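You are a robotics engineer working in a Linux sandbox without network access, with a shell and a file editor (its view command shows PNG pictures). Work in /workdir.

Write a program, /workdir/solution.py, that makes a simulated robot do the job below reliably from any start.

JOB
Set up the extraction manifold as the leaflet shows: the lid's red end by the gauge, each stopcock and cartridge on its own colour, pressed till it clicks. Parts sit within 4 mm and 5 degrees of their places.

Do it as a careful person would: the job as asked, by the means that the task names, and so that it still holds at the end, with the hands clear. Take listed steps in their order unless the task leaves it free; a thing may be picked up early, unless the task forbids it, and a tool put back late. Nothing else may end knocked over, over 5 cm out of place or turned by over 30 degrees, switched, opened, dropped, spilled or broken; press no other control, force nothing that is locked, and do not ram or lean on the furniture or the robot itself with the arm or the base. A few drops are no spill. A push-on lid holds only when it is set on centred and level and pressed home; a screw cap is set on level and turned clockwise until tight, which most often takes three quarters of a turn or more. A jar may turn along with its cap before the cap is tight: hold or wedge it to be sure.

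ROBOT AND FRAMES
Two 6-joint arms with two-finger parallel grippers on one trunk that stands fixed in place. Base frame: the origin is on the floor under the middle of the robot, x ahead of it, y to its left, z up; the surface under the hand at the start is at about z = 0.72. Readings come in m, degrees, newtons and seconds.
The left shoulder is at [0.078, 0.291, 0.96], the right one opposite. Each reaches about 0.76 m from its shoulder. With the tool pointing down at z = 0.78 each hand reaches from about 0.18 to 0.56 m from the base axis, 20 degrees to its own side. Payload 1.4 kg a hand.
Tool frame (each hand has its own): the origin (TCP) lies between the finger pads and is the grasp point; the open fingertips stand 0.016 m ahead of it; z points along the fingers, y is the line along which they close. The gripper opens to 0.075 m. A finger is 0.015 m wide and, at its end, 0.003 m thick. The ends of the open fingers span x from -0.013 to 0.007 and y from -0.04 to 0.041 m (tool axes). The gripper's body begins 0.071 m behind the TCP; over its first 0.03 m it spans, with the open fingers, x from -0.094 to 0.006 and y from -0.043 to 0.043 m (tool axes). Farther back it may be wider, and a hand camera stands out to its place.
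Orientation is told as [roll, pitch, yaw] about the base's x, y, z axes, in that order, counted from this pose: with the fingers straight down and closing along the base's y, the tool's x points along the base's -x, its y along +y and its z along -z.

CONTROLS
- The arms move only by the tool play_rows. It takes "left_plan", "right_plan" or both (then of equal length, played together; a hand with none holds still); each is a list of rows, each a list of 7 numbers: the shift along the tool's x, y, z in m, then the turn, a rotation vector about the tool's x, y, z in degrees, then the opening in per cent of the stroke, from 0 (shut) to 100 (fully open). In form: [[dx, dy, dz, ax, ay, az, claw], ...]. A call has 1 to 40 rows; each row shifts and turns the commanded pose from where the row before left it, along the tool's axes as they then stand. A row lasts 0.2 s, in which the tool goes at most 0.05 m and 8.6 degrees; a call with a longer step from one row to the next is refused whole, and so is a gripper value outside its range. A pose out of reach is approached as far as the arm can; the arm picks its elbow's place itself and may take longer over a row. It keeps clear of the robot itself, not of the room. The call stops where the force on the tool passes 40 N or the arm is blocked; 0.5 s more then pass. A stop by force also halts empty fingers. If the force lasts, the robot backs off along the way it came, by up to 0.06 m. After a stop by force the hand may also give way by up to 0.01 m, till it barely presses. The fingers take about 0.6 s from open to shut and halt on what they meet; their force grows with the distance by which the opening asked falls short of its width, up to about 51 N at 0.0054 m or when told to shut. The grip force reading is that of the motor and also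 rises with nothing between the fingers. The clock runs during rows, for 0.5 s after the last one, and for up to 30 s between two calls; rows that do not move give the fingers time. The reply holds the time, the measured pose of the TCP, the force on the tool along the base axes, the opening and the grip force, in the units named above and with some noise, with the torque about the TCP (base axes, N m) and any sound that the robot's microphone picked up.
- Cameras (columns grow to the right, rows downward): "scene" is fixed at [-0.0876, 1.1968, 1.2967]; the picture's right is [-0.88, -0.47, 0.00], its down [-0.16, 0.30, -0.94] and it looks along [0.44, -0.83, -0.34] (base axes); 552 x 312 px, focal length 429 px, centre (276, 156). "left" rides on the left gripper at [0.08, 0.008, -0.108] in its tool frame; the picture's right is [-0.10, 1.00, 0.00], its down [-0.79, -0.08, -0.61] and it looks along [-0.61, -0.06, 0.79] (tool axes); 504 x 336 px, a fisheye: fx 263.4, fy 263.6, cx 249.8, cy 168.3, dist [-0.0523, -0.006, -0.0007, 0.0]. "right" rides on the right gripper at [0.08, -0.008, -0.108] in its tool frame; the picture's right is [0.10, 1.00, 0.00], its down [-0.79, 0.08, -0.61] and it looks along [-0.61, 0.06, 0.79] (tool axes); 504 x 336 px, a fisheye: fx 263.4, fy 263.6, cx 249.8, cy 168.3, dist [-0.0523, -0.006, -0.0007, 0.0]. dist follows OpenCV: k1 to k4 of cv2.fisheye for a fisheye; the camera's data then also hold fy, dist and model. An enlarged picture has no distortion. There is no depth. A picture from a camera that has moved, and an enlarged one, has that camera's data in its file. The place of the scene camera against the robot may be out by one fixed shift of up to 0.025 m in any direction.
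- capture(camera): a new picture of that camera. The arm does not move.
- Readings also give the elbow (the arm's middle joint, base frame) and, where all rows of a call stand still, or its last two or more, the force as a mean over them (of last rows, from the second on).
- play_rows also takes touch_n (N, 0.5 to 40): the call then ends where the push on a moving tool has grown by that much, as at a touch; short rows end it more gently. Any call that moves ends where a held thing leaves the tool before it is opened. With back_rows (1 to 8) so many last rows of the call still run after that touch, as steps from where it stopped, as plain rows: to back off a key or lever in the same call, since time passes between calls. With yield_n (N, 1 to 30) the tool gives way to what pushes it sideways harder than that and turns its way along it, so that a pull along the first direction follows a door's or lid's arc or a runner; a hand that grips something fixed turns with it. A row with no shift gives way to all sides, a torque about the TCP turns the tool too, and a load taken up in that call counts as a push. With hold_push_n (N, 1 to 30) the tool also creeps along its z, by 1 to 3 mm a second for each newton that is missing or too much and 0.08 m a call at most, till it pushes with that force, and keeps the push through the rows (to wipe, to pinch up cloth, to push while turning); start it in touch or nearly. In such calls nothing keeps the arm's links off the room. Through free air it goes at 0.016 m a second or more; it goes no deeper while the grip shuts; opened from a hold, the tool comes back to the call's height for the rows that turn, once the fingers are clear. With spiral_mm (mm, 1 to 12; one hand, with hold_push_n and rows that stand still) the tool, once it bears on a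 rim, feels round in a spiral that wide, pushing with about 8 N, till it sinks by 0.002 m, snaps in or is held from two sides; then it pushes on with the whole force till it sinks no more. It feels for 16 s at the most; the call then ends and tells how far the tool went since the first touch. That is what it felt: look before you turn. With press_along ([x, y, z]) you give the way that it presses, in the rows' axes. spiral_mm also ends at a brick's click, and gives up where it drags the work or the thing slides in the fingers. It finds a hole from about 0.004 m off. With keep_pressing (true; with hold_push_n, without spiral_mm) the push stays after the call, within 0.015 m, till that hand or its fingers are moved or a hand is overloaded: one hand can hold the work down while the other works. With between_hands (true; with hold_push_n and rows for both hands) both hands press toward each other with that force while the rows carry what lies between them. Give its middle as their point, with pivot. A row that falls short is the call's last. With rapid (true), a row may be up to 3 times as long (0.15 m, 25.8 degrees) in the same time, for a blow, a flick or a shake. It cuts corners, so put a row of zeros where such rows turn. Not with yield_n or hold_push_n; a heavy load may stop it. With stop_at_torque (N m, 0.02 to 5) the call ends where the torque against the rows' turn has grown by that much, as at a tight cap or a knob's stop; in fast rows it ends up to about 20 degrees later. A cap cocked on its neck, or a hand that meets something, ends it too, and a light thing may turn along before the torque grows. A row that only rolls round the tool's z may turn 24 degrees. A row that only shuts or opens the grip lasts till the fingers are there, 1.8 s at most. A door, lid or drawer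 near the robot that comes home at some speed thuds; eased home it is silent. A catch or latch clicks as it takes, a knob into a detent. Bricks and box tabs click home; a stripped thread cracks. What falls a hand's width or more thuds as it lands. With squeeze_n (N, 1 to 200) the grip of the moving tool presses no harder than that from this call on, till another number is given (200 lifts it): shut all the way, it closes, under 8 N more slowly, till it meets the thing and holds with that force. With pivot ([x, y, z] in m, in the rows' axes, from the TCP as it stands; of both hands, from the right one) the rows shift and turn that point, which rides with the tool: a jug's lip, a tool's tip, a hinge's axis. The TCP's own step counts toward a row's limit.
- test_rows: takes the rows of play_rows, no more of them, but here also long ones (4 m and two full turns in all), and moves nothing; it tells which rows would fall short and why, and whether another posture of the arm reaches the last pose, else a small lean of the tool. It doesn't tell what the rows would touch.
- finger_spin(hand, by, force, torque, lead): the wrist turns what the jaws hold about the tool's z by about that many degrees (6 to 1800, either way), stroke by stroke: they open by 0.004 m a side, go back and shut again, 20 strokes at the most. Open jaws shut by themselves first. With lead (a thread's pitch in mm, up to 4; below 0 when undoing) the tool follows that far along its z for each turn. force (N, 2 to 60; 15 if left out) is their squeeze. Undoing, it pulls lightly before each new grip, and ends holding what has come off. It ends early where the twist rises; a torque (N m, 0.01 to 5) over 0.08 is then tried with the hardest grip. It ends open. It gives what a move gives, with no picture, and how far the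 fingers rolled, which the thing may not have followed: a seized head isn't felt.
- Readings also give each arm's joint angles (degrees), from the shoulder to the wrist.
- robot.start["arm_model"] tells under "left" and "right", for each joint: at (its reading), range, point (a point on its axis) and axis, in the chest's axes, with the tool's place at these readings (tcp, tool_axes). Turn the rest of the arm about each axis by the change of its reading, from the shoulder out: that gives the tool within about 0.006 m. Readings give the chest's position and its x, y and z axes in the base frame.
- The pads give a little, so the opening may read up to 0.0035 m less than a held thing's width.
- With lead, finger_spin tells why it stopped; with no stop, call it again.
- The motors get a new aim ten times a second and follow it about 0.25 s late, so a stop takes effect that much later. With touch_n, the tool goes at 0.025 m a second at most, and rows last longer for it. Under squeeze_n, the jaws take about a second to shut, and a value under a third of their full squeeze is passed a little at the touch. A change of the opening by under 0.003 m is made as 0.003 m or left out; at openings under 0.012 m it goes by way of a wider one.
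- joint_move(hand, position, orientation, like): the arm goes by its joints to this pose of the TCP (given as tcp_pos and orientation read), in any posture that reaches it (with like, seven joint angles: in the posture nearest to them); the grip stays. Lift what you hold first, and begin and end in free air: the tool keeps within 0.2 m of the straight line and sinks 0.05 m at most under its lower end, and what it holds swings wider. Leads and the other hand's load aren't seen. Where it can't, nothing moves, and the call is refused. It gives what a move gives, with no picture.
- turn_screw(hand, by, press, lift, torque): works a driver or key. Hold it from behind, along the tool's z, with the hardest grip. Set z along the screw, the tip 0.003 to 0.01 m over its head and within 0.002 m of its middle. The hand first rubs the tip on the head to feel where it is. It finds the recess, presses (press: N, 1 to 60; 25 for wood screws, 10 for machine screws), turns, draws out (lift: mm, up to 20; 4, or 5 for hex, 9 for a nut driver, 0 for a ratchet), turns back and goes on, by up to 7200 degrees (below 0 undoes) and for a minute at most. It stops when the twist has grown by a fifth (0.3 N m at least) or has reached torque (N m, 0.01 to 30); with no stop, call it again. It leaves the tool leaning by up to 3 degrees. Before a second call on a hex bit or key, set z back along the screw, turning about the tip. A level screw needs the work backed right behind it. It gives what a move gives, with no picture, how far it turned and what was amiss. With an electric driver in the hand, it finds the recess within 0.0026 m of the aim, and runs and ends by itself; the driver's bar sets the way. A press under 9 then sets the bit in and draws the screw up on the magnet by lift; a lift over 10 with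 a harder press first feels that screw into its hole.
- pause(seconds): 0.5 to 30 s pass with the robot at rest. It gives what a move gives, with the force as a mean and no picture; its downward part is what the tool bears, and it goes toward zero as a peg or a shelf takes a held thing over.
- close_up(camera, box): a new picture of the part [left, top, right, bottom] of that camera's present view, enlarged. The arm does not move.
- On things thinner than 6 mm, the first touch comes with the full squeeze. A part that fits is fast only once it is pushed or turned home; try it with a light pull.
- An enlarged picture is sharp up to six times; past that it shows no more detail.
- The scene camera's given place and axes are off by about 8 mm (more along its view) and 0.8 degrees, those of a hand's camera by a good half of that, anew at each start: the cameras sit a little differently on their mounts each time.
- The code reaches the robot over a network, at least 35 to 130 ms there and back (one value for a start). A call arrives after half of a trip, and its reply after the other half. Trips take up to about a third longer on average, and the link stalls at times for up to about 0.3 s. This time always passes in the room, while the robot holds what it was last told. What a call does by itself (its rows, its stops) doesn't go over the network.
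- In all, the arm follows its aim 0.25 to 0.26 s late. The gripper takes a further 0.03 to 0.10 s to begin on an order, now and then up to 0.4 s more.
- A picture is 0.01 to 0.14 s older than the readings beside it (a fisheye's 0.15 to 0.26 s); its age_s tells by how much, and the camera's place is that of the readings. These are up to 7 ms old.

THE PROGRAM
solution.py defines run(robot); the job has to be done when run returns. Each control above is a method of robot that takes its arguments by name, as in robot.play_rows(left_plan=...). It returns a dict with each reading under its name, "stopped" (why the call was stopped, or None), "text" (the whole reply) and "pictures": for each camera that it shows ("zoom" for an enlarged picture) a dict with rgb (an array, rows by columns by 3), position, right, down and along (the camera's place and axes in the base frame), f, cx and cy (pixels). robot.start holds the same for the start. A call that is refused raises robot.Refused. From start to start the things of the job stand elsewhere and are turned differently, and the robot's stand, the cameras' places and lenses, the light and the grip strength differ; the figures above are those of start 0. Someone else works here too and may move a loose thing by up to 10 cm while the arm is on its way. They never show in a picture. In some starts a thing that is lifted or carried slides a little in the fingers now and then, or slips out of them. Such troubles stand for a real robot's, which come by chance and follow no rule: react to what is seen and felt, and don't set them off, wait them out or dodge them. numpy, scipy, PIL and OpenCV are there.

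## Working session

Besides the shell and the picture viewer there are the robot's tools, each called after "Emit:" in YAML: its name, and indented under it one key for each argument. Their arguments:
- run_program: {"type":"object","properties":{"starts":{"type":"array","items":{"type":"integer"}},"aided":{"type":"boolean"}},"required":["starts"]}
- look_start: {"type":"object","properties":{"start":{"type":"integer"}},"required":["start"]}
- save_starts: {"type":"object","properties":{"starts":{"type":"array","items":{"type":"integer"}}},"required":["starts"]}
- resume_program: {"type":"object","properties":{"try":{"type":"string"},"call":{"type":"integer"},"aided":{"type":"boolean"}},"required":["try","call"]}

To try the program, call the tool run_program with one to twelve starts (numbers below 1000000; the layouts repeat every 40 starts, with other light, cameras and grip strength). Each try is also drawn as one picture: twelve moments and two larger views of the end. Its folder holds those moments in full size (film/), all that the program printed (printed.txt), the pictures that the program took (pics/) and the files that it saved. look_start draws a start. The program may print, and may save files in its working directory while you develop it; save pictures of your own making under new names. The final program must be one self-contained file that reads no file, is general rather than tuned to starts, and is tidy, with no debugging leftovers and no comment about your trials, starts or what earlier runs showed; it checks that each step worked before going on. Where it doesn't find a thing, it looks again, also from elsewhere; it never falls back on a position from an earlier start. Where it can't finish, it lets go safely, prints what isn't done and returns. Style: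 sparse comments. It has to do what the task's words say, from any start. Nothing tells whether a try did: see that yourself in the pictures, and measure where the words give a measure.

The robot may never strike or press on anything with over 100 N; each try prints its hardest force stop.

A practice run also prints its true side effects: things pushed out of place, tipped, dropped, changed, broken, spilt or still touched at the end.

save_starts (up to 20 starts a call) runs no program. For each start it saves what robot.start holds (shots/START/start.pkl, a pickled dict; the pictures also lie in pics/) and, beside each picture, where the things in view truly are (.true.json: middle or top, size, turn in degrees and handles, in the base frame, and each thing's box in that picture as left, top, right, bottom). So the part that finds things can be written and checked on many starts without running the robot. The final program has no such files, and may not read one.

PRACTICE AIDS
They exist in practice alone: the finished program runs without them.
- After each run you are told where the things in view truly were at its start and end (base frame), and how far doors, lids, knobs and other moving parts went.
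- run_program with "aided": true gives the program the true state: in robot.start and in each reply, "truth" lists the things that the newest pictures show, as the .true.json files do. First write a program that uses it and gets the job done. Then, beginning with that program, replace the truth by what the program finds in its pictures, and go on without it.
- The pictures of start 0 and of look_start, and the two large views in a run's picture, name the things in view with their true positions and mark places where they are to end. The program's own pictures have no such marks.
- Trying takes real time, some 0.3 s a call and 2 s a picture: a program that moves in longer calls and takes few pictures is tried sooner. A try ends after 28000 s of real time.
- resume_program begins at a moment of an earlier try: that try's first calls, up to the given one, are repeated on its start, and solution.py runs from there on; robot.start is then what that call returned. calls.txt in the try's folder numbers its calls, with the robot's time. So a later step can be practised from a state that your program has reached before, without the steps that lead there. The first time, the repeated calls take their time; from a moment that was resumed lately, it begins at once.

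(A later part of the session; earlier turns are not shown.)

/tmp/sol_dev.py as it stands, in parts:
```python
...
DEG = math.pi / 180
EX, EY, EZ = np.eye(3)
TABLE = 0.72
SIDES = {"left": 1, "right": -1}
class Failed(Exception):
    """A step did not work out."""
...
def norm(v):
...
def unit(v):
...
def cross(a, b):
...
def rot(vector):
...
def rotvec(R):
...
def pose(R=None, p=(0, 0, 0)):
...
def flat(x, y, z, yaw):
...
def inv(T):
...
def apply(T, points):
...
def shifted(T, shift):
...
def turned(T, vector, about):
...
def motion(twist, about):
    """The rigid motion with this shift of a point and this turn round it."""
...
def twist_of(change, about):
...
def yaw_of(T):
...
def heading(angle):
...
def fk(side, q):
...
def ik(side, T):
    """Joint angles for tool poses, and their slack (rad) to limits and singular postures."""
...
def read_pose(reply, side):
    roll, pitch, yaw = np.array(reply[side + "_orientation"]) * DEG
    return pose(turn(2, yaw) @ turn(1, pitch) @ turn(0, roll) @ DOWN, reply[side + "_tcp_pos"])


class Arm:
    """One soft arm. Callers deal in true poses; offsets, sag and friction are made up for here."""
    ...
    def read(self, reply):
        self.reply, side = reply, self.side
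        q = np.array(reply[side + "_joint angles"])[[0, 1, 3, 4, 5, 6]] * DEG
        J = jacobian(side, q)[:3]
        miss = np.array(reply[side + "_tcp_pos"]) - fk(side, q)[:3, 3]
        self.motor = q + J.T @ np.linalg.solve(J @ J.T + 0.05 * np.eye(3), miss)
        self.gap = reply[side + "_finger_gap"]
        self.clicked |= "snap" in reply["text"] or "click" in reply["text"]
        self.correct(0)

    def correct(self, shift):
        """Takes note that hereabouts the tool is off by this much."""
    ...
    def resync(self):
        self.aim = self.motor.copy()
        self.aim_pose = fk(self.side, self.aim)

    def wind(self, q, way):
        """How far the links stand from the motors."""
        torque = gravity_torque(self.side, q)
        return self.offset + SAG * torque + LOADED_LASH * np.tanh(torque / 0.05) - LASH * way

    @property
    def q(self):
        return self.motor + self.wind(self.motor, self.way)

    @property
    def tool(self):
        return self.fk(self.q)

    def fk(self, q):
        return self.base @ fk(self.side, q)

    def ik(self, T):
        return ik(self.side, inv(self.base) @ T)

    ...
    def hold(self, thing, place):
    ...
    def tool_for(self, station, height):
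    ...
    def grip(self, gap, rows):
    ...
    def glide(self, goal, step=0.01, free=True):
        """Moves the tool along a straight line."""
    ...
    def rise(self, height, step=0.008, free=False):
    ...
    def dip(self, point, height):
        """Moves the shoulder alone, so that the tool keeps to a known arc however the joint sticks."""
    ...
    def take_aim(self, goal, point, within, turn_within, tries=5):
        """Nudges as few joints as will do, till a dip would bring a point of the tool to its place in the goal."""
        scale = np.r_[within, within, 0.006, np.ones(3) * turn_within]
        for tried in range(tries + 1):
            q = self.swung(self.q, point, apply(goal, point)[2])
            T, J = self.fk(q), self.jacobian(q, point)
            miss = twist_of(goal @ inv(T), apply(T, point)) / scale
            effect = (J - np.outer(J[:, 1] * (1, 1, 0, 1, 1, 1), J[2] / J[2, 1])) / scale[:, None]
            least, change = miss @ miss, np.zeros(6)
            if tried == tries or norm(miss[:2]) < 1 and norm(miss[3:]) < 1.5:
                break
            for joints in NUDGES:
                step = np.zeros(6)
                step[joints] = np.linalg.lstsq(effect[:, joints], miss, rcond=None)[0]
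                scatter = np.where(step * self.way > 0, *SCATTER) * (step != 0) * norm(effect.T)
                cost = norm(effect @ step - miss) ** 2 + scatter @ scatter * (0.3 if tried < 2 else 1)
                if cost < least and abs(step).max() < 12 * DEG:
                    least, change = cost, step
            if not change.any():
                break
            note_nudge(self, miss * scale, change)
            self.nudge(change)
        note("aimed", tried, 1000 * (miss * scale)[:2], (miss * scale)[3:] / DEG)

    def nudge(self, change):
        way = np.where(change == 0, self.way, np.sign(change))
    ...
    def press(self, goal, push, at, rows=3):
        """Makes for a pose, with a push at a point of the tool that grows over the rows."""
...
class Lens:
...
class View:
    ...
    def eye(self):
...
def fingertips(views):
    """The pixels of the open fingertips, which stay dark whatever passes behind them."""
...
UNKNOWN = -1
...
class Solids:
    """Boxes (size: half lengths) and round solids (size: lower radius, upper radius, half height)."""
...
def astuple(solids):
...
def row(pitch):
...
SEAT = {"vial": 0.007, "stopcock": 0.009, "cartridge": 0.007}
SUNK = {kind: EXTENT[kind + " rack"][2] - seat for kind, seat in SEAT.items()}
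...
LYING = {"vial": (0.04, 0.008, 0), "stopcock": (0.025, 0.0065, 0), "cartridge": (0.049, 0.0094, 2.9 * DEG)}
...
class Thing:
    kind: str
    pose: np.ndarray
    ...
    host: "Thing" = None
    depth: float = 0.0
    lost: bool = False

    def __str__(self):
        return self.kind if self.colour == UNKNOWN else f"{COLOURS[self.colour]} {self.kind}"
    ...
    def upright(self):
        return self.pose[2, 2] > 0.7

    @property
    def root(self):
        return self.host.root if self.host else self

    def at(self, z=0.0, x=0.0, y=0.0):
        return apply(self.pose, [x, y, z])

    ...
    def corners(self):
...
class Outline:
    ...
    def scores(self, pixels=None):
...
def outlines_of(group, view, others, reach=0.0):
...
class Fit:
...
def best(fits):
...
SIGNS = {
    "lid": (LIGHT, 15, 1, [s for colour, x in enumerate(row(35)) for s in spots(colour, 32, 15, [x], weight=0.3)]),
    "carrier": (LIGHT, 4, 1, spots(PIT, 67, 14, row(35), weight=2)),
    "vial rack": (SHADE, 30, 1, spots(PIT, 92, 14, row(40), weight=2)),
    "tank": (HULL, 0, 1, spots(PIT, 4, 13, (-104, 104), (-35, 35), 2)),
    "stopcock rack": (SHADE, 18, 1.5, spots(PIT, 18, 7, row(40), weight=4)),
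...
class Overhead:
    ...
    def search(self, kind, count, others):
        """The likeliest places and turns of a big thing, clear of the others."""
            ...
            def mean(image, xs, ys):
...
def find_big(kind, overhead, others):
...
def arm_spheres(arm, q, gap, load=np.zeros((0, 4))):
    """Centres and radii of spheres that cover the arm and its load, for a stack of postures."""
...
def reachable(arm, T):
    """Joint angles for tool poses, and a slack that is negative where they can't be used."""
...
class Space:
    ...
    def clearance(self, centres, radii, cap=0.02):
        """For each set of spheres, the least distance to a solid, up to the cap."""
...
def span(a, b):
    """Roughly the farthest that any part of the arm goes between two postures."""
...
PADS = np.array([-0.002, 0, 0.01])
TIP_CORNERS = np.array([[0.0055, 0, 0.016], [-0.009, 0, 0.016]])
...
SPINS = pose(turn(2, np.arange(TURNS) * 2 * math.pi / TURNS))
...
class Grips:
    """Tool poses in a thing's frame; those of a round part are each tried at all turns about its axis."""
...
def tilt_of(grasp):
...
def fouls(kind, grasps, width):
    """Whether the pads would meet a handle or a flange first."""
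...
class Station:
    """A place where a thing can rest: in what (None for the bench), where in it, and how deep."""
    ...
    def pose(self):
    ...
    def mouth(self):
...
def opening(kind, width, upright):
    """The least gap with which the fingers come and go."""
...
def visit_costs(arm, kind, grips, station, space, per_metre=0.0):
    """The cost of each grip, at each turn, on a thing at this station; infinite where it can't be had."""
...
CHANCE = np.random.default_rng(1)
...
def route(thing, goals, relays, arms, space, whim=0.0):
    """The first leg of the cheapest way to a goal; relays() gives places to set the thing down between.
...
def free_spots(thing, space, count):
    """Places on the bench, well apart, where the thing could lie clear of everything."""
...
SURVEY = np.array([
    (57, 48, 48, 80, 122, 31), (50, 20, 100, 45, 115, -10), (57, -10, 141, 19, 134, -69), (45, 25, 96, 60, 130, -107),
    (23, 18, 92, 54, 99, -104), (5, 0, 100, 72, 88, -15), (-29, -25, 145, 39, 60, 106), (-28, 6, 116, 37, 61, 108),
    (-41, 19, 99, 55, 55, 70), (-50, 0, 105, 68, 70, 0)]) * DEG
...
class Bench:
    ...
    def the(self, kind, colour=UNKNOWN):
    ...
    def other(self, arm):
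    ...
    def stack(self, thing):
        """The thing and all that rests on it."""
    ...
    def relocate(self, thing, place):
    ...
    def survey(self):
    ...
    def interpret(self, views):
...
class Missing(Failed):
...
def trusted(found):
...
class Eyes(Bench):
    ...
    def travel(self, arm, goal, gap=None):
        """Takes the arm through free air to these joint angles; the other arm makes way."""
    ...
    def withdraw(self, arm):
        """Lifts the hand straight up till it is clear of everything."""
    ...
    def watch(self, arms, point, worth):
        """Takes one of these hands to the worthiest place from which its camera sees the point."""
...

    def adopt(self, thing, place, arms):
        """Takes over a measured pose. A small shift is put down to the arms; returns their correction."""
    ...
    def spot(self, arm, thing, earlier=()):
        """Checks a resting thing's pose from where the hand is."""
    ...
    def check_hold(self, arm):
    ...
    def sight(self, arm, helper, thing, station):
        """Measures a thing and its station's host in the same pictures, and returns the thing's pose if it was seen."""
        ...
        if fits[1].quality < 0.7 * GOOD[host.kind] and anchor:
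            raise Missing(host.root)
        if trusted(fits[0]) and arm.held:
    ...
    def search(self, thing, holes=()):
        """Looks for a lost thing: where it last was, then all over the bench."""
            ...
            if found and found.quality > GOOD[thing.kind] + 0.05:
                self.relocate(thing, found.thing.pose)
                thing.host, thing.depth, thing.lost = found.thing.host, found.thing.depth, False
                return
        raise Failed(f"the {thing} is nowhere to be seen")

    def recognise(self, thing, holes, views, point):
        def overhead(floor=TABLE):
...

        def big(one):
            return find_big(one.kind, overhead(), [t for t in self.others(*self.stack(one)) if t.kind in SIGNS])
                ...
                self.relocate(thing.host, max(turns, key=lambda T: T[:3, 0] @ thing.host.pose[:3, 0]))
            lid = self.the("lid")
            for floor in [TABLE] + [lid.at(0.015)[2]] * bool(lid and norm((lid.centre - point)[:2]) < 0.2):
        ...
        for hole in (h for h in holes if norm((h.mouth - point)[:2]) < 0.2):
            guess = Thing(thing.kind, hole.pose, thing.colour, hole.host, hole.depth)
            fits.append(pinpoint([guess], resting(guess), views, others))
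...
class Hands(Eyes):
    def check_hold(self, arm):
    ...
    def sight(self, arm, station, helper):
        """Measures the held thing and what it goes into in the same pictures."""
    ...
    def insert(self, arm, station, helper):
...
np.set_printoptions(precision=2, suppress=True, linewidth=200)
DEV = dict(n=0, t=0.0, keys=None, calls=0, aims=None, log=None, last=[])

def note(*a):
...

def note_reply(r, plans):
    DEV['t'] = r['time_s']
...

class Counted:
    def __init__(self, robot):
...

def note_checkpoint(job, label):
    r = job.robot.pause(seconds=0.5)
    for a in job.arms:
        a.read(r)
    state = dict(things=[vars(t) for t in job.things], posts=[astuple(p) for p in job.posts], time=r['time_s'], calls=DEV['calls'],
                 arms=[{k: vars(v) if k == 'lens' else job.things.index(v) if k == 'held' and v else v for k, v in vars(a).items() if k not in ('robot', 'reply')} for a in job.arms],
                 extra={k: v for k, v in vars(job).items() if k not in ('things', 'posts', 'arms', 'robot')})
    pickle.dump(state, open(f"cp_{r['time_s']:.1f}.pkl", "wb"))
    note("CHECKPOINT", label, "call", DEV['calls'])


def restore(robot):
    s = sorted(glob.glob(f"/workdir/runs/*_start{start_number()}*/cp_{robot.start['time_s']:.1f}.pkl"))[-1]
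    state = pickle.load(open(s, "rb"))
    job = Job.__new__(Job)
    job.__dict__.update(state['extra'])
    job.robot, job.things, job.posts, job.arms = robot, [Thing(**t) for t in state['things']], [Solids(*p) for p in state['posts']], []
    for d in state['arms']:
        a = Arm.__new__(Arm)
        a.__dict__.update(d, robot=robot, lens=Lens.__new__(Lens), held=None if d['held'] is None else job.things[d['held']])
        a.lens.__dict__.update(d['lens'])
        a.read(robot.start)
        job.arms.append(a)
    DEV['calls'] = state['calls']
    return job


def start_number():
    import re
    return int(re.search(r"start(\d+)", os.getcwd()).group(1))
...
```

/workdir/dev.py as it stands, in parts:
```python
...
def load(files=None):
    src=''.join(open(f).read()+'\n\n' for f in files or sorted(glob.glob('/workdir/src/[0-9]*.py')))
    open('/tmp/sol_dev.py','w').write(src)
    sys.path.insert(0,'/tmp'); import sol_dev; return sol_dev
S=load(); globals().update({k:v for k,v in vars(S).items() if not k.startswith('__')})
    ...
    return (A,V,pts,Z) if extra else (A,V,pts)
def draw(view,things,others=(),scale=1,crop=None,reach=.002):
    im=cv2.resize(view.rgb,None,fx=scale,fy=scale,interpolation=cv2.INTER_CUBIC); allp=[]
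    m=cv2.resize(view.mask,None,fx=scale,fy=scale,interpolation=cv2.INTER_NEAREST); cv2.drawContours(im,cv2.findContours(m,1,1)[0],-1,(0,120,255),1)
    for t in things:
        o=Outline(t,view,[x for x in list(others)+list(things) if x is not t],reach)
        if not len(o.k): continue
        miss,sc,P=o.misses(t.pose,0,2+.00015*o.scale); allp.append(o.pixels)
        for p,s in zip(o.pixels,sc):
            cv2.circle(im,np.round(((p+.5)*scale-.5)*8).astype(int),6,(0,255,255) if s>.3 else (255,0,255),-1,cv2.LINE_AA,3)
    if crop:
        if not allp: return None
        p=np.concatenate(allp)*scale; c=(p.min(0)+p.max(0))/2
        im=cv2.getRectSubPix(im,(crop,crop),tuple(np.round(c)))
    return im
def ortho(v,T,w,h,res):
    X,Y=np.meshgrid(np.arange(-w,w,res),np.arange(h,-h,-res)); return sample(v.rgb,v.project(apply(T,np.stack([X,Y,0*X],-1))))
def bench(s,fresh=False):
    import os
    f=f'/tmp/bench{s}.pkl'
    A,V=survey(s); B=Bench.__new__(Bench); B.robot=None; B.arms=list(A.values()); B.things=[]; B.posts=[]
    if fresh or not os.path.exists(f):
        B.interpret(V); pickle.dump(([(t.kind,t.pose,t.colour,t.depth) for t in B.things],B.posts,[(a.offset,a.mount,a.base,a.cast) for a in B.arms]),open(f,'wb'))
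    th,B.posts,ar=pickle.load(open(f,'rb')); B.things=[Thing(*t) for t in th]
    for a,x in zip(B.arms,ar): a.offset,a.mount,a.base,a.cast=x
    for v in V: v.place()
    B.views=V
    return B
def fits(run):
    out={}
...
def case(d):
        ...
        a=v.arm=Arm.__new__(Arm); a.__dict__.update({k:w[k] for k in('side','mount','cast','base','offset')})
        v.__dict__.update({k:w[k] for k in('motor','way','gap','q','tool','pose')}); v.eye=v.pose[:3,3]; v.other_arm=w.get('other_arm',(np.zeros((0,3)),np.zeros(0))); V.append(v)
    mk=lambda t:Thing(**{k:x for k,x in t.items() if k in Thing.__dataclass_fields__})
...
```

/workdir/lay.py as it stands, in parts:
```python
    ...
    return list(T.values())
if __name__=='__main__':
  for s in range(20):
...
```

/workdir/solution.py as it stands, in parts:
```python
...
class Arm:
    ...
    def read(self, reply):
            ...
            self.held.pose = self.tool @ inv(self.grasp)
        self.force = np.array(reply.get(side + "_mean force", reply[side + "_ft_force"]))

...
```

```bash
cd /workdir && cat > src/75_hands.py <<'EOF'
# ---------------------------------------------------------------- picking and putting

WEIGHT = {"carrier": 2.8, "lid": 4.2}
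HOVER = 0.014
# How far off a thing's lower end may be and still go in.
PLAY = {"carrier": 0.003, "vial": 0.0014, "stopcock": 0.001, "cartridge": 0.002}
PECKS = [np.zeros(3)] * 2 + [radius * heading(angle * DEG) for radius, angles in ((1.3, (0, 180, 60, 240, 120, 300)), (2.5, (30, 210, 90, 270)))
                             for angle in angles]


class Hands(Eyes):
    def best_gap(self, arm, thing, tool, width):
        """The opening that leaves the fingers most room on both their sides."""
        gaps = opening(thing.kind, width, thing.upright) + np.arange(0, 0.013, 0.002)
        room = self.space(thing).clearance(*arm_spheres(arm, np.tile(arm.ik(tool)[0], (len(gaps), 1)), gaps))
        return gaps[np.minimum(room, (gaps - gaps[0]) / 2 + 0.001).argmax()]

    # -- picking

    def approach(self, thing, plan):
        """Brings a hand over the thing for the grip that plan() gives, and has it look from there."""
        for _ in range(4):
            leg = plan()
            arm, goal = leg.arm, thing.pose @ leg.grasp
            note_leg(leg)
            gap = self.best_gap(arm, thing, goal, leg.width)
            over = max(thing.corners[:, 2].max() - apply(goal, TIP_CORNERS)[:, 2].min(), 0) + 0.005
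            above, slack = reachable(arm, shifted(goal, (over + np.array([[0.03], [0.02], [0.01], [0]])) * EZ))
            self.travel(arm, above[np.argmax(slack > -2 * DEG)], gap)
            view = self.spot(arm, thing)
            change = twist_of(thing.pose @ leg.grasp @ inv(goal), goal[:3, 3])
            if norm(change[:3]) < 0.005 and norm(change[3:]) < 8 * DEG:
                return leg, view, over
            if norm(change[:3]) < 0.02 and thing.kind == "stopcock":
                leg.grasp = leg.hold = inv(thing.pose) @ goal
                if not fouls(thing.kind, leg.grasp, np.array(leg.width)) and norm(cross(change[3:], thing.axis)) < 5 * DEG and not thing.upright:
                    return leg, view, over
        raise Failed(f"the {thing} keeps moving")

    def pick(self, thing, plan):
        leg, view, over = self.approach(thing, plan)
        arm = leg.arm
        arm.glide(shifted(thing.pose @ leg.grasp, over * EZ))
        self.spot(arm, thing, [view])
        goal = thing.pose @ leg.grasp
        height = apply(goal, PADS)[2]
        arm.take_aim(shifted(goal, (apply(arm.tool, PADS)[2] - height) * EZ), PADS, 0.0012, 2 * DEG, 3)
        arm.rise(height + 0.003 - apply(arm.tool, PADS)[2], 0.006)
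        if not thing.upright:
            height -= apply(goal, TIP_CORNERS)[:, 2].min() - thing.corners[:, 2].min() + 0.001
        arm.take_aim(goal, PADS, 0.0015, 2.5 * DEG, 2)
        arm.dip(PADS, height)
        # The pads square the thing up, but leave it as it lay along them.
        miss = twist_of(inv(arm.tool) @ goal, PADS) * (1, 0, 1, 0, 1, 0)
        arm.width = leg.width
        arm.grip(0, 6)
        note("shut", arm.gap, 1000 * miss[:3], miss[4] / DEG)
        if not -0.005 < arm.gap - leg.width < 0.003:
            raise Failed(f"the fingers did not close on the {thing}")
        lift, thing.host, thing.depth, thing.fast = thing.depth + 0.02, None, 0.0, False
        arm.hold(thing, arm.tool @ motion(miss, PADS) @ inv(leg.hold))
        arm.weight = WEIGHT.get(thing.kind, 0.0)
        arm.rise(lift + 0.003 * arm.weight)
        self.check_hold(arm)
        return leg

    # -- putting

    def best_seat(self, arm, stations):
        """The station, turned if it may be, that suits the grip best."""
        thing, space, least, chosen = arm.held, self.space(arm.held), np.inf, None
        for station in sorted(stations, key=lambda s: s.cost):
            if station.cost < least:
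                spins = SPINS if thing.kind in LYING and station.free_turn else SPINS[:1]
                grips = Grips(arm.grasp[None], np.array([arm.width]), 0, 0, spins)
                costs = station.cost + visit_costs(arm, thing.kind, grips, station, space, 0.3)[0]
                if costs.min() < least:
                    least, chosen = costs.min(), replace(station, local=station.local @ spins[costs.argmin()])
        if not chosen:
            raise Failed(f"the {thing} can't be set down with this grip")
        note("seat", least, chosen.host, yaw_of(chosen.local) / DEG, chosen.drop)
        return chosen

    def post_helper(self, arm, station):
        """The other hand looks at the opening from the side."""
        aside = unit(arm.tool[:3, 1] * (1, 1, 0))
        return self.watch([self.other(arm)], station.mouth + 0.004 * EZ,
                          lambda way: abs(unit(way * (1, 1, 0)) @ aside) - 1.5 * norm(way) - 1.5 * abs(unit(way)[:, 2] - 0.55))

    def put(self, arm, stations):
        thing, helper = arm.held, None

        def hover():
            return arm.above(arm.tool_for(station, station.depth), arm.tip, HOVER + 0.002 * arm.weight)

        for _ in range(3):
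            station = self.best_seat(arm, stations)
            self.travel(arm, hover())
            if station.depth:
                helper = self.post_helper(arm, station)
                self.sight(arm, helper, thing, station)
            if span(arm.q, hover()) < 0.025:
                break
        if station.depth:
            (self.tilt_in if thing.kind == "lid" else self.enter)(arm, helper, station)
        self.lower(arm, station)
        if station.clicks:
            self.click(arm, station)
        self.release(arm, station)
        if station.depth:
            self.check_seat(arm, helper, thing, station)

    def enter(self, arm, helper, station):
        """Dips the held thing's end into its opening; where it lands on the rim, looks and aims anew."""
        thing, play = arm.held, PLAY[arm.held.kind]
        arm.clicked = False
        for count, peck in enumerate(PECKS):
            if count:
                arm.dip(arm.tip, station.mouth[2] + 0.009)
                self.sight(arm, helper, thing, station)
            goal = shifted(arm.tool_for(station, station.depth), play * peck)
            if arm.take_aim(goal, arm.tip, 0.4 * play, 0.7 * DEG if arm.weight else 1.3 * DEG) > 2.5 * play:
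                self.sight(arm, helper, thing, station)
                arm.take_aim(shifted(arm.tool_for(station, station.depth), play * peck), arm.tip, 0.4 * play, 1.3 * DEG)
            arm.dip(arm.tip, station.mouth[2] - 0.0045)
            note("dipped", 1000 * (thing.at() - station.mouth))
            arm.rise(max(station.mouth[2] - 0.011 - thing.at()[2], -0.008))
            miss = thing.at() - station.mouth
            note("PECK", thing.kind, station.host.kind, count, 1000 * miss)
            if miss[2] < -0.004 and norm(miss[:2]) < 0.006:
                return
        raise Failed(f"the {thing} did not go in")

    def tilt_in(self, arm, helper, station):
        """Sets one corner of the lid into the tank, slides it against the walls there and levels it."""
        lid, frame = arm.held, station.pose[:3, :3]
        for count, (x, y) in enumerate(CHANCE.permutation(list(product((1, -1), repeat=2)))):
            def tool(height, offset, tilt):
                place = turned(arm.tool_for(station, station.depth), tilt * frame @ (-5 * y, 2 * x, 0) * DEG, station.mouth)
                return shifted(place, frame @ (-x * offset, -y * offset, height))

            if count:
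                arm.glide(tool(0.02, 0, 0), 0.005, False)
                self.sight(arm, helper, lid, station)
            arm.glide(tool(0.015, 0.004, 1), 0.005)
            arm.take_aim(tool(0, 0.004, 1), arm.tip, 0.0012, 0.6 * DEG, 3)
            arm.dip(arm.tip, station.mouth[2])
            for height, offset, tilt, push in ((0, 0.003, 1, (0, 4 * y, -2)), (0, 0, 1, (4 * x, 3 * y, -2)),
                                               (-0.009, 0, 0, (2 * x, 2 * y, -4)), (-0.009, 0, 0, (0, 0, -7))):
                arm.press(tool(height, offset, tilt), frame @ push, arm.tip, 4)
                miss = twist_of(inv(station.pose) @ lid.pose, np.zeros(3))
                note("tilting", x, y, 1000 * miss[:3], miss[3:] / DEG)
            if miss[2] < 0.0035 and norm(miss[:2]) < 0.012:
                return
        raise Failed("the lid did not go in")

    def lower(self, arm, station):
        """Lowers the held thing till it rests."""
        thing = arm.held
        for peck in PECKS[1:8]:
            lean = cross(peck, EZ) * 1.7 * DEG
            goal = turned(arm.tool_for(station, 0), lean, station.pose[:3, 3] + 0.05 * EZ)
            if thing.at()[2] - station.pose[2, 3] > 0.004:
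                arm.glide(goal, 0.007, False)
            if station.drop or station.clicks:
                return
            arm.press(goal, -(3 + arm.weight) * EZ, arm.tip, 2)
            note("lowered", 1000 * (thing.at() - station.pose[:3, 3]))
            if thing.at()[2] - station.pose[2, 3] < 0.005 or not station.depth:
                return
            arm.rise(0.009)
        raise Failed(f"the {thing} did not go right down")

    def click(self, arm, station):
        thing = arm.held
        for force in 7, 14, 20, 26, 32:
            if not arm.clicked:
                arm.press(arm.tool_for(station, 0), -force * EZ, arm.tip)
                miss = thing.at() - station.pose[:3, 3]
                note("press", force, 1000 * miss)
                if norm(miss[:2]) > 0.008 or miss[2] < -0.012:
                    break
        thing.fast = arm.clicked
        if not thing.fast:
            raise Failed(f"the {thing} did not click")

    def release(self, arm, station):
        thing, arm.weight = arm.held, 0.0
        if not station.drop:
            arm.press(arm.tool_for(station, 0), np.zeros(3), arm.tip, 2)
        gap, arm.held = self.best_gap(arm, thing, arm.tool, arm.width), None
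        thing.pose = shifted(station.pose, -station.drop * EZ)
        thing.host, thing.depth = station.host, station.depth + station.drop
        arm.grip(gap, 4)
        arm.rise(max(thing.corners[:, 2].max() - apply(arm.tool, TIP_CORNERS)[:, 2].min(), 0) + 0.012)

    def check_seat(self, arm, helper, thing, station):
        place = self.sight(arm, helper, thing, station)
        if place is None:
            raise Missing(thing)
        miss = twist_of(inv(thing.pose) @ place, np.zeros(3))
        note("SEATED", thing, 1000 * miss[:3], miss[3:] / DEG)
        if thing.kind in SIGNS:
            thing.pose = place
        elif thing.kind == "stopcock":
            thing.pose = thing.pose @ flat(0, 0, 0, miss[5])
        if not thing.fast and (miss[2] > 0.0055 or norm(miss[3:5]) > (1.5 if thing.kind in SIGNS else 8) * DEG):
            thing.pose, thing.askew = place, True
            raise Failed(f"the {thing} does not sit right")

    def recover(self):
        """After a mishap, empty hands open and all hands back away."""
        for arm in self.arms:
            if arm.held and arm.emptied:
                arm.held.lost, arm.held, arm.weight = True, None, 0.0
            if not arm.held and not arm.claw:
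                arm.grip(max(arm.gap, arm.width) + 0.008, 4)
            self.withdraw(arm)
EOF
```

```text
(no output)
```

```bash
cd /workdir && cat > ed.py <<'EOF'
def sub(f,a,b,n=1):
    f='/workdir/src/'+f if not f.startswith('/') else f
    import glob; f=glob.glob(f+'*')[0]
    s=open(f).read(); assert a in s,(f,a); open(f,'w').write(s.replace(a,b) if n==0 else s.replace(a,b,n))
def between(f,a,b,new):
    import glob; f=glob.glob(('/workdir/src/'+f if not f.startswith('/') else f)+'*')[0]
    s=open(f).read(); i=s.index(a); j=s.index(b,i+len(a)) if b else len(s); open(f,'w').write(s[:i]+new+s[j:])
EOF
cat > src/80_job.py <<'EOF'
# ---------------------------------------------------------------- the job

FLOOR = 0.009


class Stuck(Failed):
    """There is no way to take the thing from where it is to its place."""


class Job(Hands):
    def need(self, kind, colour=UNKNOWN):
        """The thing, looked for again if it isn't known where it is."""
        if not self.the(kind, colour):
            self.things.append(Thing(kind, flat(0.45, 0, TABLE, 0), colour, lost=True))
        thing = self.the(kind, colour)
        if thing.lost:
            self.search(thing, self.stops(thing))
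        return thing

    def vacant(self, stations, thing):
        return [s for s in stations if all(norm(t.at() - s.pose[:3, 3]) > 0.012 for t in self.others(thing) if t.kind in LYING)]

    def stops(self, thing):
        """Handy places to set the thing down for a new grip: its rack's holes, or across the tank's rim."""
        rack = self.the(thing.kind + " rack")
        if thing.kind == "lid":
            return [Station(self.the("tank"), flat(x, 0, 0.118, yaw * DEG), 0, 0.5)
                    for x in (-0.05, 0, 0.05) for yaw in range(0, 360, 15) if 25 < yaw % 180 < 155]
        holes = [Station(rack, flat(x, 0, SEAT[thing.kind], 0), SUNK[thing.kind], 1) for x in row(0.04) if rack and not rack.lost]
        return self.vacant(holes, thing)

    def spots(self, thing):
        return self.stops(thing) + free_spots(thing, self.space(thing), 36)

    def plan(self, thing, goals, whim):
        legs = []
        for relays in self.stops, self.spots:
            if not legs or legs[0].cost > 10 + whim:
                legs += filter(None, [route(thing, goals, lambda: relays(thing), self.arms, self.space(thing), whim)])
        if not legs:
            raise Stuck(f"the {thing} can't be reached")
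        return legs[-1]

    def holder(self, thing):
        return next((arm for arm in self.arms if arm.held is thing), None)

    def move(self, thing, goals):
        """Takes the thing to one of the goals, in as many legs as it takes; tells whether it got there."""
        note("==", thing)
        mishaps, troubled = 0, False
        for _ in range(12):
            try:
                if troubled:
                    self.recover()
                troubled = False
                for host in (t for t in self.things if t.lost and t.kind in SIGNS and t is not thing):
                    self.search(host)
                if thing.lost:
                    self.search(thing, goals + self.stops(thing))
                if any(goal.holds(thing) for goal in goals):
                    note_checkpoint(self, thing)
                    return True
                aims = goals if mishaps % 2 else []
                if not self.holder(thing):
                    leg = self.pick(thing, lambda: self.plan(thing, goals, 0.6 * mishaps))
                    aims = goals if leg.station in goals else [leg.station]
                self.put(self.holder(thing), aims + [replace(s, cost=s.cost + 7) for s in self.spots(thing)])
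            except Stuck as trouble:
                note("STUCK", trouble)
                return False
            except (Failed, self.robot.Refused) as trouble:
                note("TROUBLE", trouble, thing.centre)
                mishaps, troubled = mishaps + 1, True
        return False

    # -- the leaflet's steps

    def put_carrier(self):
        tank = self.need("tank")
        goals = [Station(tank, flat(0, 0, FLOOR + drop, yaw), 0.118 - FLOOR - drop, 100 * drop, drop=drop)
                 for drop in (0, 0.01, 0.02, 0.03) for yaw in (0, math.pi)]
        return self.move(self.need("carrier"), goals)

    def put_vial(self, vial):
        holes = [Station(self.the("carrier"), flat(x, 0, 0.004, 0), 0.063) for x in row(0.035)]
        return self.move(vial, self.vacant(holes, vial)[:2])

    def put_lid(self):
        return self.move(self.need("lid"), [Station(self.the("tank"), flat(0, 0, 0.109, 0), 0.009)])

    def put_stopcock(self, colour):
        port = Station(self.the("lid"), flat(row(0.035)[colour], 0, 0.023, 0), 0.009, free_turn=False, clicks=True)
        return self.move(self.need("stopcock", colour), [port, replace(port, free_turn=True, cost=12)])

    def put_cartridge(self, colour):
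        mouth = Station(self.the("stopcock", colour), flat(0, 0, 0.032, 0), 0.009, clicks=True)
        return self.move(self.need("cartridge", colour), [mouth])

    def each(self, step, items):
        """Does the step for all items, coming back to those that couldn't be done yet; returns what is left."""
        left = list(items)
        for _ in range(3):
            count, left = len(left), [item for item in left if not step(item)]
            if len(left) == count:
                break
        return left
EOF
python3 - <<'EOF'
from ed import *
between('75','    def approach(self','        goal = thing.pose @ leg.grasp\n        height','''    def approach(self, thing, plan):
        """Brings a hand over the thing for the grip that plan() gives, and has it look from there."""
        view = None
        for _ in range(4):
            leg = plan()
            arm, goal = leg.arm, thing.pose @ leg.grasp
            note_leg(leg)
            above, slack = reachable(arm, shifted(goal, (overtop(thing, goal) + np.array([[0.035], [0.025], [0.015], [0.005]])) * EZ))
            hover = above[np.argmax(slack > -2 * DEG)]
            fresh = view and view.arm is arm and span(arm.q, hover) < 0.08
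            if not fresh:
                self.forget_corrections()
            self.travel(arm, hover, self.best_gap(arm, thing, goal, leg.width))
            if not fresh:
                view = self.spot(arm, thing)
            change = twist_of(thing.pose @ leg.grasp @ inv(goal), goal[:3, 3])
            if norm(change[:3]) < 0.005 and norm(change[3:]) < 8 * DEG:
                return leg, view
        raise Failed(f"the {thing} keeps moving")

    def pick(self, thing, plan):
        leg, view = self.approach(thing, plan)
        arm, before, goal = leg.arm, thing.pose, thing.pose @ leg.grasp
        arm.glide(shifted(goal, (overtop(thing, goal) + 0.005) * EZ))
        self.spot(arm, thing, [view])
        if thing.kind in LYING:
            leg.grasp = leg.hold = flat(0, 0, 0, -yaw_of(inv(before) @ thing.pose)) @ leg.grasp
''')
sub('75','''class Hands(Eyes):
''','''def overtop(thing, tool):
    """How far the thing stands above the fingertips."""
    return max(thing.corners[:, 2].max() - apply(tool, TIP_CORNERS)[:, 2].min(), 0)


class Hands(Eyes):
''')
sub('75','''        thing, helper = arm.held, None
''','''        thing, helper = arm.held, None
        self.forget_corrections()
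''')
sub('75','''        thing.pose = shifted(station.pose, -station.drop * EZ)
''','''        thing.pose = shifted(station.seat, (thing.kind in SIGNS) * (thing.at() - station.seat[:3, 3]) * (1, 1, 0))
''')
sub('75','max(thing.corners[:, 2].max() - apply(arm.tool, TIP_CORNERS)[:, 2].min(), 0) + 0.012','overtop(thing, arm.tool) + 0.012')
between('75','        if place is None:','    def recover','''        if place is None:
            thing.host = None
            raise Missing(thing)
        miss = twist_of(inv(thing.pose) @ place, np.zeros(3))
        note("SEATED", thing, 1000 * miss[:3], miss[3:] / DEG)
        if thing.kind in LYING and (thing.fast or station.holds(replace(thing, pose=place))):
            place = thing.pose @ flat(0, 0, 0, yaw_of(inv(thing.pose) @ place))
        thing.pose = place

''')
sub('62','''    @property
    def mouth(self):''','''    @property
    def seat(self):
        return shifted(self.pose, -self.drop * EZ)

    @property
    def mouth(self):''')
sub('62','''        return self.pose[2, 2] > 0.7

''','''        return self.pose[2, 2] > 0.7

    def holds(self, thing):
        miss, lean = thing.at() - self.seat[:3, 3], norm(cross(thing.axis, self.pose[:3, 2]))
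        return (thing.host is self.host and thing.fast >= self.clicks and norm(miss[:2]) < 0.012 and miss[2] < 0.0055
                and lean < (1.4 if thing.kind in SIGNS else 8) * DEG)

''')
sub('40','    lost: bool = False\n','    lost: bool = False\n    fast: bool = False\n')
sub('72','''    def adopt(self''','''    def forget_corrections(self):
        for arm in self.arms:
            arm.correct(-arm.bias)

    def adopt(self''')
sub('72','raise Missing(host.root)','raise Missing(host)')
between('72','                self.relocate(thing, found.thing.pose)','        raise Failed(f"the {thing} is nowhere','''                moved = thing.root if thing.kind in SIGNS and thing.depth and thing.host and found.thing.host else thing
                self.relocate(moved, found.thing.pose @ inv(thing.pose) @ moved.pose)
                thing.host, thing.depth, thing.lost = found.thing.host, found.thing.depth, False
                return
''')
between('72','        def big(one):','            lid = self.the("lid")','''        def big(one, floor=TABLE):
            found = find_big(one.kind, overhead(floor), [t for t in self.others(*self.stack(one.root)) if t.kind in SIGNS])
            if found and one.kind not in ("lid", "tank") and found.thing.pose[:3, 0] @ one.pose[:3, 0] < 0:
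                found.thing.pose = found.thing.pose @ flat(0, 0, 0, math.pi)
            if found and floor > TABLE:
                found.thing.host, found.thing.depth = one.host, one.depth
            return found

        others, fits = self.others(*self.stack(thing)), []
        if thing.kind in SIGNS:
            fits += [big(thing, floor) for floor in [TABLE] + [thing.at()[2]] * bool(thing.host)]
        else:
            rack = thing.host and "rack" in thing.host.kind and big(thing.host)
            if rack and trusted(rack):
                self.relocate(thing.host, rack.thing.pose)
''')
sub('72','Thing(thing.kind, hole.pose, thing.colour, hole.host, hole.depth)','Thing(thing.kind, hole.seat, thing.colour, hole.host, hole.depth + hole.drop)')
sub('20','''        """Nudges as few joints as will do, till a dip would bring a point of the tool to its place in the goal."""
''','''        """Nudges as few joints as will do, till a dip would bring a point of the tool to its place in the goal.

        Returns how far the point has been moved."""
        start = apply(self.tool, point)
''')
sub('20','''(miss * scale)[3:] / DEG)
''','''(miss * scale)[3:] / DEG)
        return norm(apply(self.tool, point) - start)
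''')
between('90','def note_reply','class Counted','''def note_nudge(arm, miss, change):
    note("  nudge", 1000 * miss[:2], miss[3:] / DEG, "by", change / DEG)


def note_leg(leg):
    note("leg", leg.arm.side, leg.cost, "tilt", tilt_of(leg.grasp) / DEG, 1000 * leg.grasp[:3, 3], f"w{leg.width} to", leg.station.host, leg.station.pose[:3, 3])


def note_reply(r, plans):
    DEV['t'] = r['time_s']
    if DEV['keys'] is None:
        DEV['keys'] = {l.split(':')[0] for l in r['text'].splitlines()} | {s + '_mean force' for s in SIDES}
    for l in r['text'].splitlines():
        if l.split(':')[0] not in DEV['keys']:
            note("SAYS", l)
    with open("moves.pkl", "ab") as f:
        for arm in plans:
            pickle.dump(dict(DEV['aims'] or {}, t=DEV['t'], side=arm.side, aim=arm.aim, motor=arm.motor, way=arm.way, weight=arm.weight, force=r[arm.side + '_ft_force'],
                             lead=arm.lead(arm.motor, arm.way), held=arm.held and arm.held.kind, stopped=r['stopped'], gap=arm.gap), f)
    DEV['aims'] = None


def overlay(view, things, others):
    im = view.rgb.copy()
    for o in outlines_of(things, view, others, 0.002):
        for p, s in zip(o.pixels, o.scores()):
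            cv2.circle(im, np.round(p * 8).astype(int), 7, (0, 255, 255) if s > 0.3 else (255, 0, 255), -1, cv2.LINE_AA, 3)
    return im


def plain(t):
    return dict(vars(t), host=None)


def note_fit(label, things, fits, others, extra=(), views=None):
    DEV['n'] += 1
    n, views = DEV['n'], views or fits[0].views
    for thing, found in zip(things, fits):
        new = found.thing
        note(f"fit{n}", label, thing, f"q{found.quality:.2f}", *[f"{s.mean():.2f}/{len(s)}" for s in found.scores if len(s) and len(views) > 1], 1000 * (new.centre - thing.centre),
             rotvec(new.pose[:3, :3] @ thing.pose[:3, :3].T) / DEG)
    data, shown = [], [f.thing for f in fits] + [t.moved(fits[-1].change) for t in extra]
    for i, v in enumerate(views):
        cv2.imwrite(f"f{n:03d}_{label}{i}.jpg", overlay(v, shown, others)[..., ::-1], [1, 85])
        data.append(dict(png=cv2.imencode(".png", v.rgb, [16, 1])[1], lens=vars(v.lens).copy(), side=v.arm.side, motor=v.motor, way=v.way, gap=v.gap, other_arm=v.other_arm,
                         q=v.q, pose=v.pose, mount=v.arm.mount, cast=v.arm.cast, base=v.arm.base, offset=v.arm.offset))
    with open("fits.pkl", "ab") as f:
        pickle.dump(dict(n=n, t=DEV['t'], label=label, thing=[plain(t) for t in things], found=[plain(t) for t in shown], q=[f.quality for f in fits],
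                         views=data, others=[plain(t) for t in others]), f)


def note_search(thing, found, views, others):
    note_fit("search", [thing], [found] if found else [], others, (), views) if views else note("no views")


''')
between('90','def note_checkpoint','def start_number','''def note_checkpoint(job, label):
    r = job.robot.pause(seconds=0.5)
    for a in job.arms:
        a.read(r)
    ref = lambda t: t and job.things.index(t)
    state = dict(things=[dict(vars(t), host=ref(t.host)) for t in job.things], posts=[astuple(p) for p in job.posts], time=r['time_s'], calls=DEV['calls'],
                 arms=[{k: vars(v) if k == 'lens' else ref(v) if k == 'held' else v for k, v in vars(a).items() if k not in ('robot', 'reply')} for a in job.arms])
    pickle.dump(state, open(f"cp_{r['time_s']:.1f}.pkl", "wb"))
    note("CHECKPOINT", label, "call", DEV['calls'], f"cpu {time.process_time():.0f} wall {time.time() - DEV['t0']:.0f}")


def restore(robot, path=None):
    state = pickle.load(open(path or sorted(glob.glob(f"/workdir/runs/*_start{start_number()}*/cp_{robot.start['time_s']:.1f}.pkl"))[-1], "rb"))
    job = Job.__new__(Job)
    job.robot, job.things, job.posts, job.arms = robot, [Thing(**t) for t in state['things']], [Solids(*p) for p in state['posts']], []
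    for t in job.things:
        t.host = None if t.host is None else job.things[t.host]
    for d in state['arms']:
        a = Arm.__new__(Arm)
        a.__dict__.update(d, robot=robot, lens=Lens.__new__(Lens), held=None if d['held'] is None else job.things[d['held']])
        a.lens.__dict__.update(d['lens'])
        if robot:
            a.read(robot.start)
        job.arms.append(a)
    DEV['calls'] = state['calls']
    return job


''')
sub('90','log=None, last=[])','log=None, last=[], t0=time.time())')
between('/workdir/dev.py','def draw(','def ortho','''def draw(view,things,others=(),scale=1,crop=None,reach=.002):
    im=cv2.resize(view.rgb,None,fx=scale,fy=scale,interpolation=cv2.INTER_CUBIC); allp=[]
    m=cv2.resize(view.mask,None,fx=scale,fy=scale,interpolation=cv2.INTER_NEAREST); cv2.drawContours(im,cv2.findContours(m,1,1)[0],-1,(0,120,255),1)
    for o in outlines_of(list(things),view,list(others),reach):
        allp.append(o.pixels)
        for p,s in zip(o.pixels,o.scores()):
            cv2.circle(im,np.round(((p+.5)*scale-.5)*8).astype(int),6,(0,255,255) if s>.3 else (255,0,255),-1,cv2.LINE_AA,3)
    if crop:
        if not allp: return None
        p=np.concatenate(allp)*scale; c=(p.min(0)+p.max(0))/2
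        im=cv2.getRectSubPix(im,(crop,crop),tuple(np.round(c)))
    return im
''')
between('/workdir/dev.py','def bench(','def fits(','''def bench(s,fresh=False):
    import os
    f=f'/workdir/cache/bench{s}.pkl'; os.makedirs('/workdir/cache',exist_ok=True)
    A,V=survey(s); B=Bench.__new__(Bench); B.robot=None; B.arms=list(A.values()); B.things=[]; B.posts=[]
    if fresh or not os.path.exists(f):
        B.interpret(V); pickle.dump((B.things,B.posts,[(a.offset,a.mount,a.base,a.cast) for a in B.arms]),open(f,'wb'))
    B.things,B.posts,ar=pickle.load(open(f,'rb'))
    for a,x in zip(B.arms,ar): a.offset,a.mount,a.base,a.cast=x
    for v in V: v.place()
    B.views=V
    return B
''')
sub('/workdir/dev.py',"('motor','way','gap','q','tool','pose')}); v.eye=v.pose[:3,3];","('motor','way','gap','q','pose')});")
sub('/workdir/dev.py',"open('/tmp/sol_dev.py','w').write(src)\n    sys.path.insert(0,'/tmp'); import sol_dev; return sol_dev","import os; d=f'/tmp/dev{os.getpid()}'; os.makedirs(d,exist_ok=True); open(d+'/sol_dev.py','w').write(src)\n    sys.path.insert(0,d); import sol_dev; return sol_dev")
EOF
cat > mock.py <<'EOF'
# kinematic stand-in for the robot: checks logic and planning only
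from dev import *
import sol_dev as M
class Robot:
    class Refused(Exception): pass
    def __init__(s,job):
        s.job=job; s.T={a.side:a.aim_pose.copy() for a in job.arms}; s.t=0; s.pics=0; s.calls=0; s.gap={k:.075 for k in SIDES}; s.text=''
    def reply(s):
        r={'stopped':None,'text':s.text,'time_s':s.t}; s.text=''
        for a in s.job.arms:
            q,_=ik(a.side,s.T[a.side]); q=q-a.lead(q,a.way); k=a.side
            r[k+'_joint angles']=np.insert(q,2,0)/DEG; r[k+'_tcp_pos']=fk(k,q)[:3,3]; r[k+'_finger_gap']=s.gap[k]; r[k+'_ft_force']=np.zeros(3)
        return r
    def play_rows(s,left_plan=None,right_plan=None,**k):
        for a,p in zip(s.job.arms,(left_plan,right_plan)):
            if p:
                assert len(p)<=40
                for r in p:
                    assert norm(r[:3])<=.05 and norm(r[3:6])<=8.6
                    s.T[a.side]=s.T[a.side]@pose(rot(np.array(r[3:6])*DEG),r[:3])
                s.gap[a.side]=p[-1][6]*.00075 or a.width; n=len(p)
        s.t+=.2*n+.6; s.calls+=1; return s.reply()
def job_for(s,quiet=True):
    B=bench(s); J=Job.__new__(Job); J.__dict__.update(B.__dict__)
    for a,q in zip(J.arms,(SURVEY[-1],SURVEY[0])): a.motor=q.copy(); a.resync(); a.gap=.075
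    R=J.robot=Robot(J)
    for a in J.arms: a.robot=R
    class V:
        def __init__(v,arm): v.arm=arm; v.pose=np.eye(4)
        def moved(v,c): return v
    def zoom(arm,*a): R.pics+=1; return V(arm)
    J.zoom=zoom
    M.fit_all=lambda groups,priors,views,*a,**k: [Fit(replace(g[0]),np.eye(4),[np.ones(100)],views) for g in groups]; M.best_roll=lambda t,*a:t
    M.note_fit=M.note_checkpoint=M.note_nudge=lambda *a:None
    M.note_reply=lambda r,p:M.DEV.update(t=r['time_s'])
    def press(arm,goal,push,at,rows=3):
        if push[2]<-13: R.text='snap'
        return PRESS(arm,goal,0*push,at,rows)
    M.Arm.press=press
    if quiet: M.note=lambda *a:None
    return J
PRESS=Arm.press
if __name__=='__main__':
    J=job_for(int(sys.argv[1]),False)
    J.put_carrier(); J.put_vial(J.the('vial')); J.put_lid(); J.put_stopcock(3); J.put_cartridge(3); print(J.robot.pics,J.robot.calls,time.process_time())
EOF
(python3 -c "
from dev import *
for s in range(0,12,2): bench(s,True)" & python3 -c "
from dev import *
for s in range(1,12,2): bench(s,True)"; wait); python3 mock.py 0 2>&1 | cut -c1-150 | grep -v arrived | tail -90
```

```text
[98] aimed 1 [ 0.19 -0.01] [-0.03 -0.27  0.  ]
[100] shut 0.016 [1.48 0.   1.46] -0.08217
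[102] seat 0.1314 carrier 82.5 0
[102] travel right 17 [ 25. -22. 112.  75.  90.   0.]
[107] travel left 13 [22.57 42.51 64.16 72.71 89.29  0.64]
[110] watch right -0.008527
[110] travel right 19 [  52.87    2.    120.88   14.92   95.06 -100.13]
[119] aimed 5 [ 0.76 -0.3 ] [-0.04 -0.14  0.05]
[121] dipped [-4.57  4.63 -5.91]
[122] PECK vial carrier 0 [ -3.76   7.02 -10.93]
[129] aimed 5 [ 0.77 -0.3 ] [0.09 0.18 0.06]
[134] aimed 5 [ 0.77 -0.3 ] [0.09 0.18 0.06]
[135] dipped [ 0.35  2.55 -2.64]
[136] PECK vial carrier 1 [  1.01   5.06 -10.54]
[140] lowered [-0.4   0.11  0.04]
[144] SEATED vial [ 0. -0.  0.] [0. 0. 0.]
[144] == lid
[144] leg right 5.762 tilt 50 [ 9.55 -0.   32.  ] w0.028 to tank [0.47 0.14 0.84]
[144] travel left 11 [ 25. -22. 112.  75.  90.   0.]
[147] travel right 29 [ 26.41  72.41  39.53  44.14 134.06  56.05]
[156] aimed 1 [0.04 0.02] [-0.18 -0.07  0.03]
[159] aimed 1 [0.1 0. ] [0.22 0.21 0.01]
[161] shut 0.028 [-0.03 -0.    2.47] 0.0002864
[163] seat 0.7263 tank -90 0
[163] travel right 40 [ 38.47  54.34  55.66  32.49  52.13 -38.94]
[175] lowered [-2.81 -2.04 -2.52]
[179] leg left 0.8314 tilt 20 [-5.41  0.   34.42] w0.028 to tank [0.52 0.14 0.83]
[179] travel right 13 [ 25. -22. 112.  75.  90.   0.]
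[182] travel left 11 [ 18.15  37.49  67.84  69.37  70.5  -70.1 ]
[187] aimed 0 [ 0.15 -0.37] [-0.36  0.03 -0.14]
[188] aimed 0 [ 0.93 -0.83] [-0.86 -0.31 -0.28]
[191] shut 0.028 [0.19 0.   2.09] -1.162
[193] seat 0.1233 tank 0 0
[193] travel left 22 [19.34 41.87 67.39 51.64 95.72 19.12]
[198] watch right 0.2868
[198] travel right 17 [ 27.3   18.97  94.56  28.13  62.85 -97.76]
[205] aimed 2 [ 0.97 -0.05] [-0.05 -0.51 -0.06]
[208] tilting -1 -1 [-1.4   4.09  7.72] [ 5.19 -1.06 -0.09]
[210] tilting -1 -1 [-4.38  1.12  7.73] [ 5.2  -1.07 -0.09]
[211] tilting -1 -1 [-2.34  0.66 -0.82] [ 0.13  0.5  -0.01]
[213] tilting -1 -1 [-2.34  0.66 -0.82] [ 0.13  0.5  -0.01]
[214] lowered [-2.35  0.63 -0.82]
[218] SEATED lid [-0.  0.  0.] [0. 0. 0.]
[218] == green stopcock
[218] leg left 0.5234 tilt 30 [-10.5   -1.38  43.53] w0.013 to lid [0.54 0.14 0.85]
[218] travel right 17 [ 25. -22. 112.  75.  90.   0.]
[222] travel left 17 [ 49.34  42.02  85.7   26.86  73.63 -27.63]
[229] aimed 1 [ 0.1  -0.09] [-0.02 -0.01 -0.  ]
[231] aimed 1 [ 0.1  -0.09] [-0.12 -0.03  0.  ]
[234] shut 0.013 [ 0.74 -0.    1.55] -0.2429
[236] seat 0.1611 lid 0 0
[236] travel left 20 [ 20.96  35.58  74.6   43.05 103.34  26.04]
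[240] watch right 0.2681
[240] travel right 17 [ 26.19  22.09  85.06  34.98  62.16 -98.74]
[244] aimed 0 [0.05 0.01] [ 0.   -0.01  0.  ]
[246] dipped [-2.38 -1.7  -6.83]
[247] PECK stopcock lid 0 [ -3.34  -3.93 -11.14]
[248] press 7 [-0.15  0.03  0.14]
[250] press 14 [-0.15  0.03  0.14]
[254] SEATED green stopcock [0. 0. 0.] [0. 0. 0.]
[254] == green cartridge
[254] leg right 2.183 tilt 90 [ 8.72  1.15 26.  ] w0.015 to green stopcock [0.54 0.14 0.88]
[254] travel right 19 [  1.59  43.56  89.23  46.91  87.35 -28.51]
[261] aimed 1 [ 0.21 -0.02] [ 0.35 -0.04 -0.06]
[264] aimed 1 [0.19 0.02] [-0.   -0.07 -0.  ]
[267] shut 0.015 [ 0.76 -0.   -1.9 ] -0.1552
[268] seat 0.1857 green stopcock -112.5 0
[268] travel left 10 [ 25. -22. 112.  75.  90.   0.]
[271] travel right 21 [ 32.06  54.67  83.46 -48.5   46.47   0.8 ]
[276] watch left 0.3681
[276] travel left 6 [19.12 -2.27 93.9  55.4  91.78  8.49]
[278] aimed 0 [0.08 0.01] [ 0.   -0.   -0.02]
[279] dipped [ 3.13 -1.3  -2.95]
[280] PECK cartridge stopcock 0 [ 7.36 -1.92 -7.09]
[283] aimed 1 [0.01 0.15] [-0.79 -0.06 -0.71]
[283] aimed 0 [0.01 0.15] [-0.79 -0.06 -0.71]
[284] dipped [ 3.15 -1.43 -3.02]
[285] PECK cartridge stopcock 1 [ 7.28 -2.1  -7.36]
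[288] aimed 1 [-0.06  0.03] [-1.01 -0.07 -0.84]
[288] aimed 0 [-0.06  0.03] [-1.01 -0.07 -0.84]
[289] dipped [ 5.81 -1.31 -3.  ]
[290] PECK cartridge stopcock 2 [ 9.91 -2.01 -7.4 ]
[295] aimed 3 [-0.15  0.2 ] [-1.18 -0.27 -1.52]
[295] aimed 0 [-0.15  0.2 ] [-1.18 -0.27 -1.52]
[296] dipped [-1.7  -0.66 -8.27]
[297] PECK cartridge stopcock 3 [-0.47 -0.71 -7.71]
[298] press 7 [-0.01  0.03  0.18]
[300] press 14 [-0.01  0.03  0.18]
[305] SEATED green cartridge [-0.  0.  0.] [0. 0. 0.]
78 185 5.270635523
```

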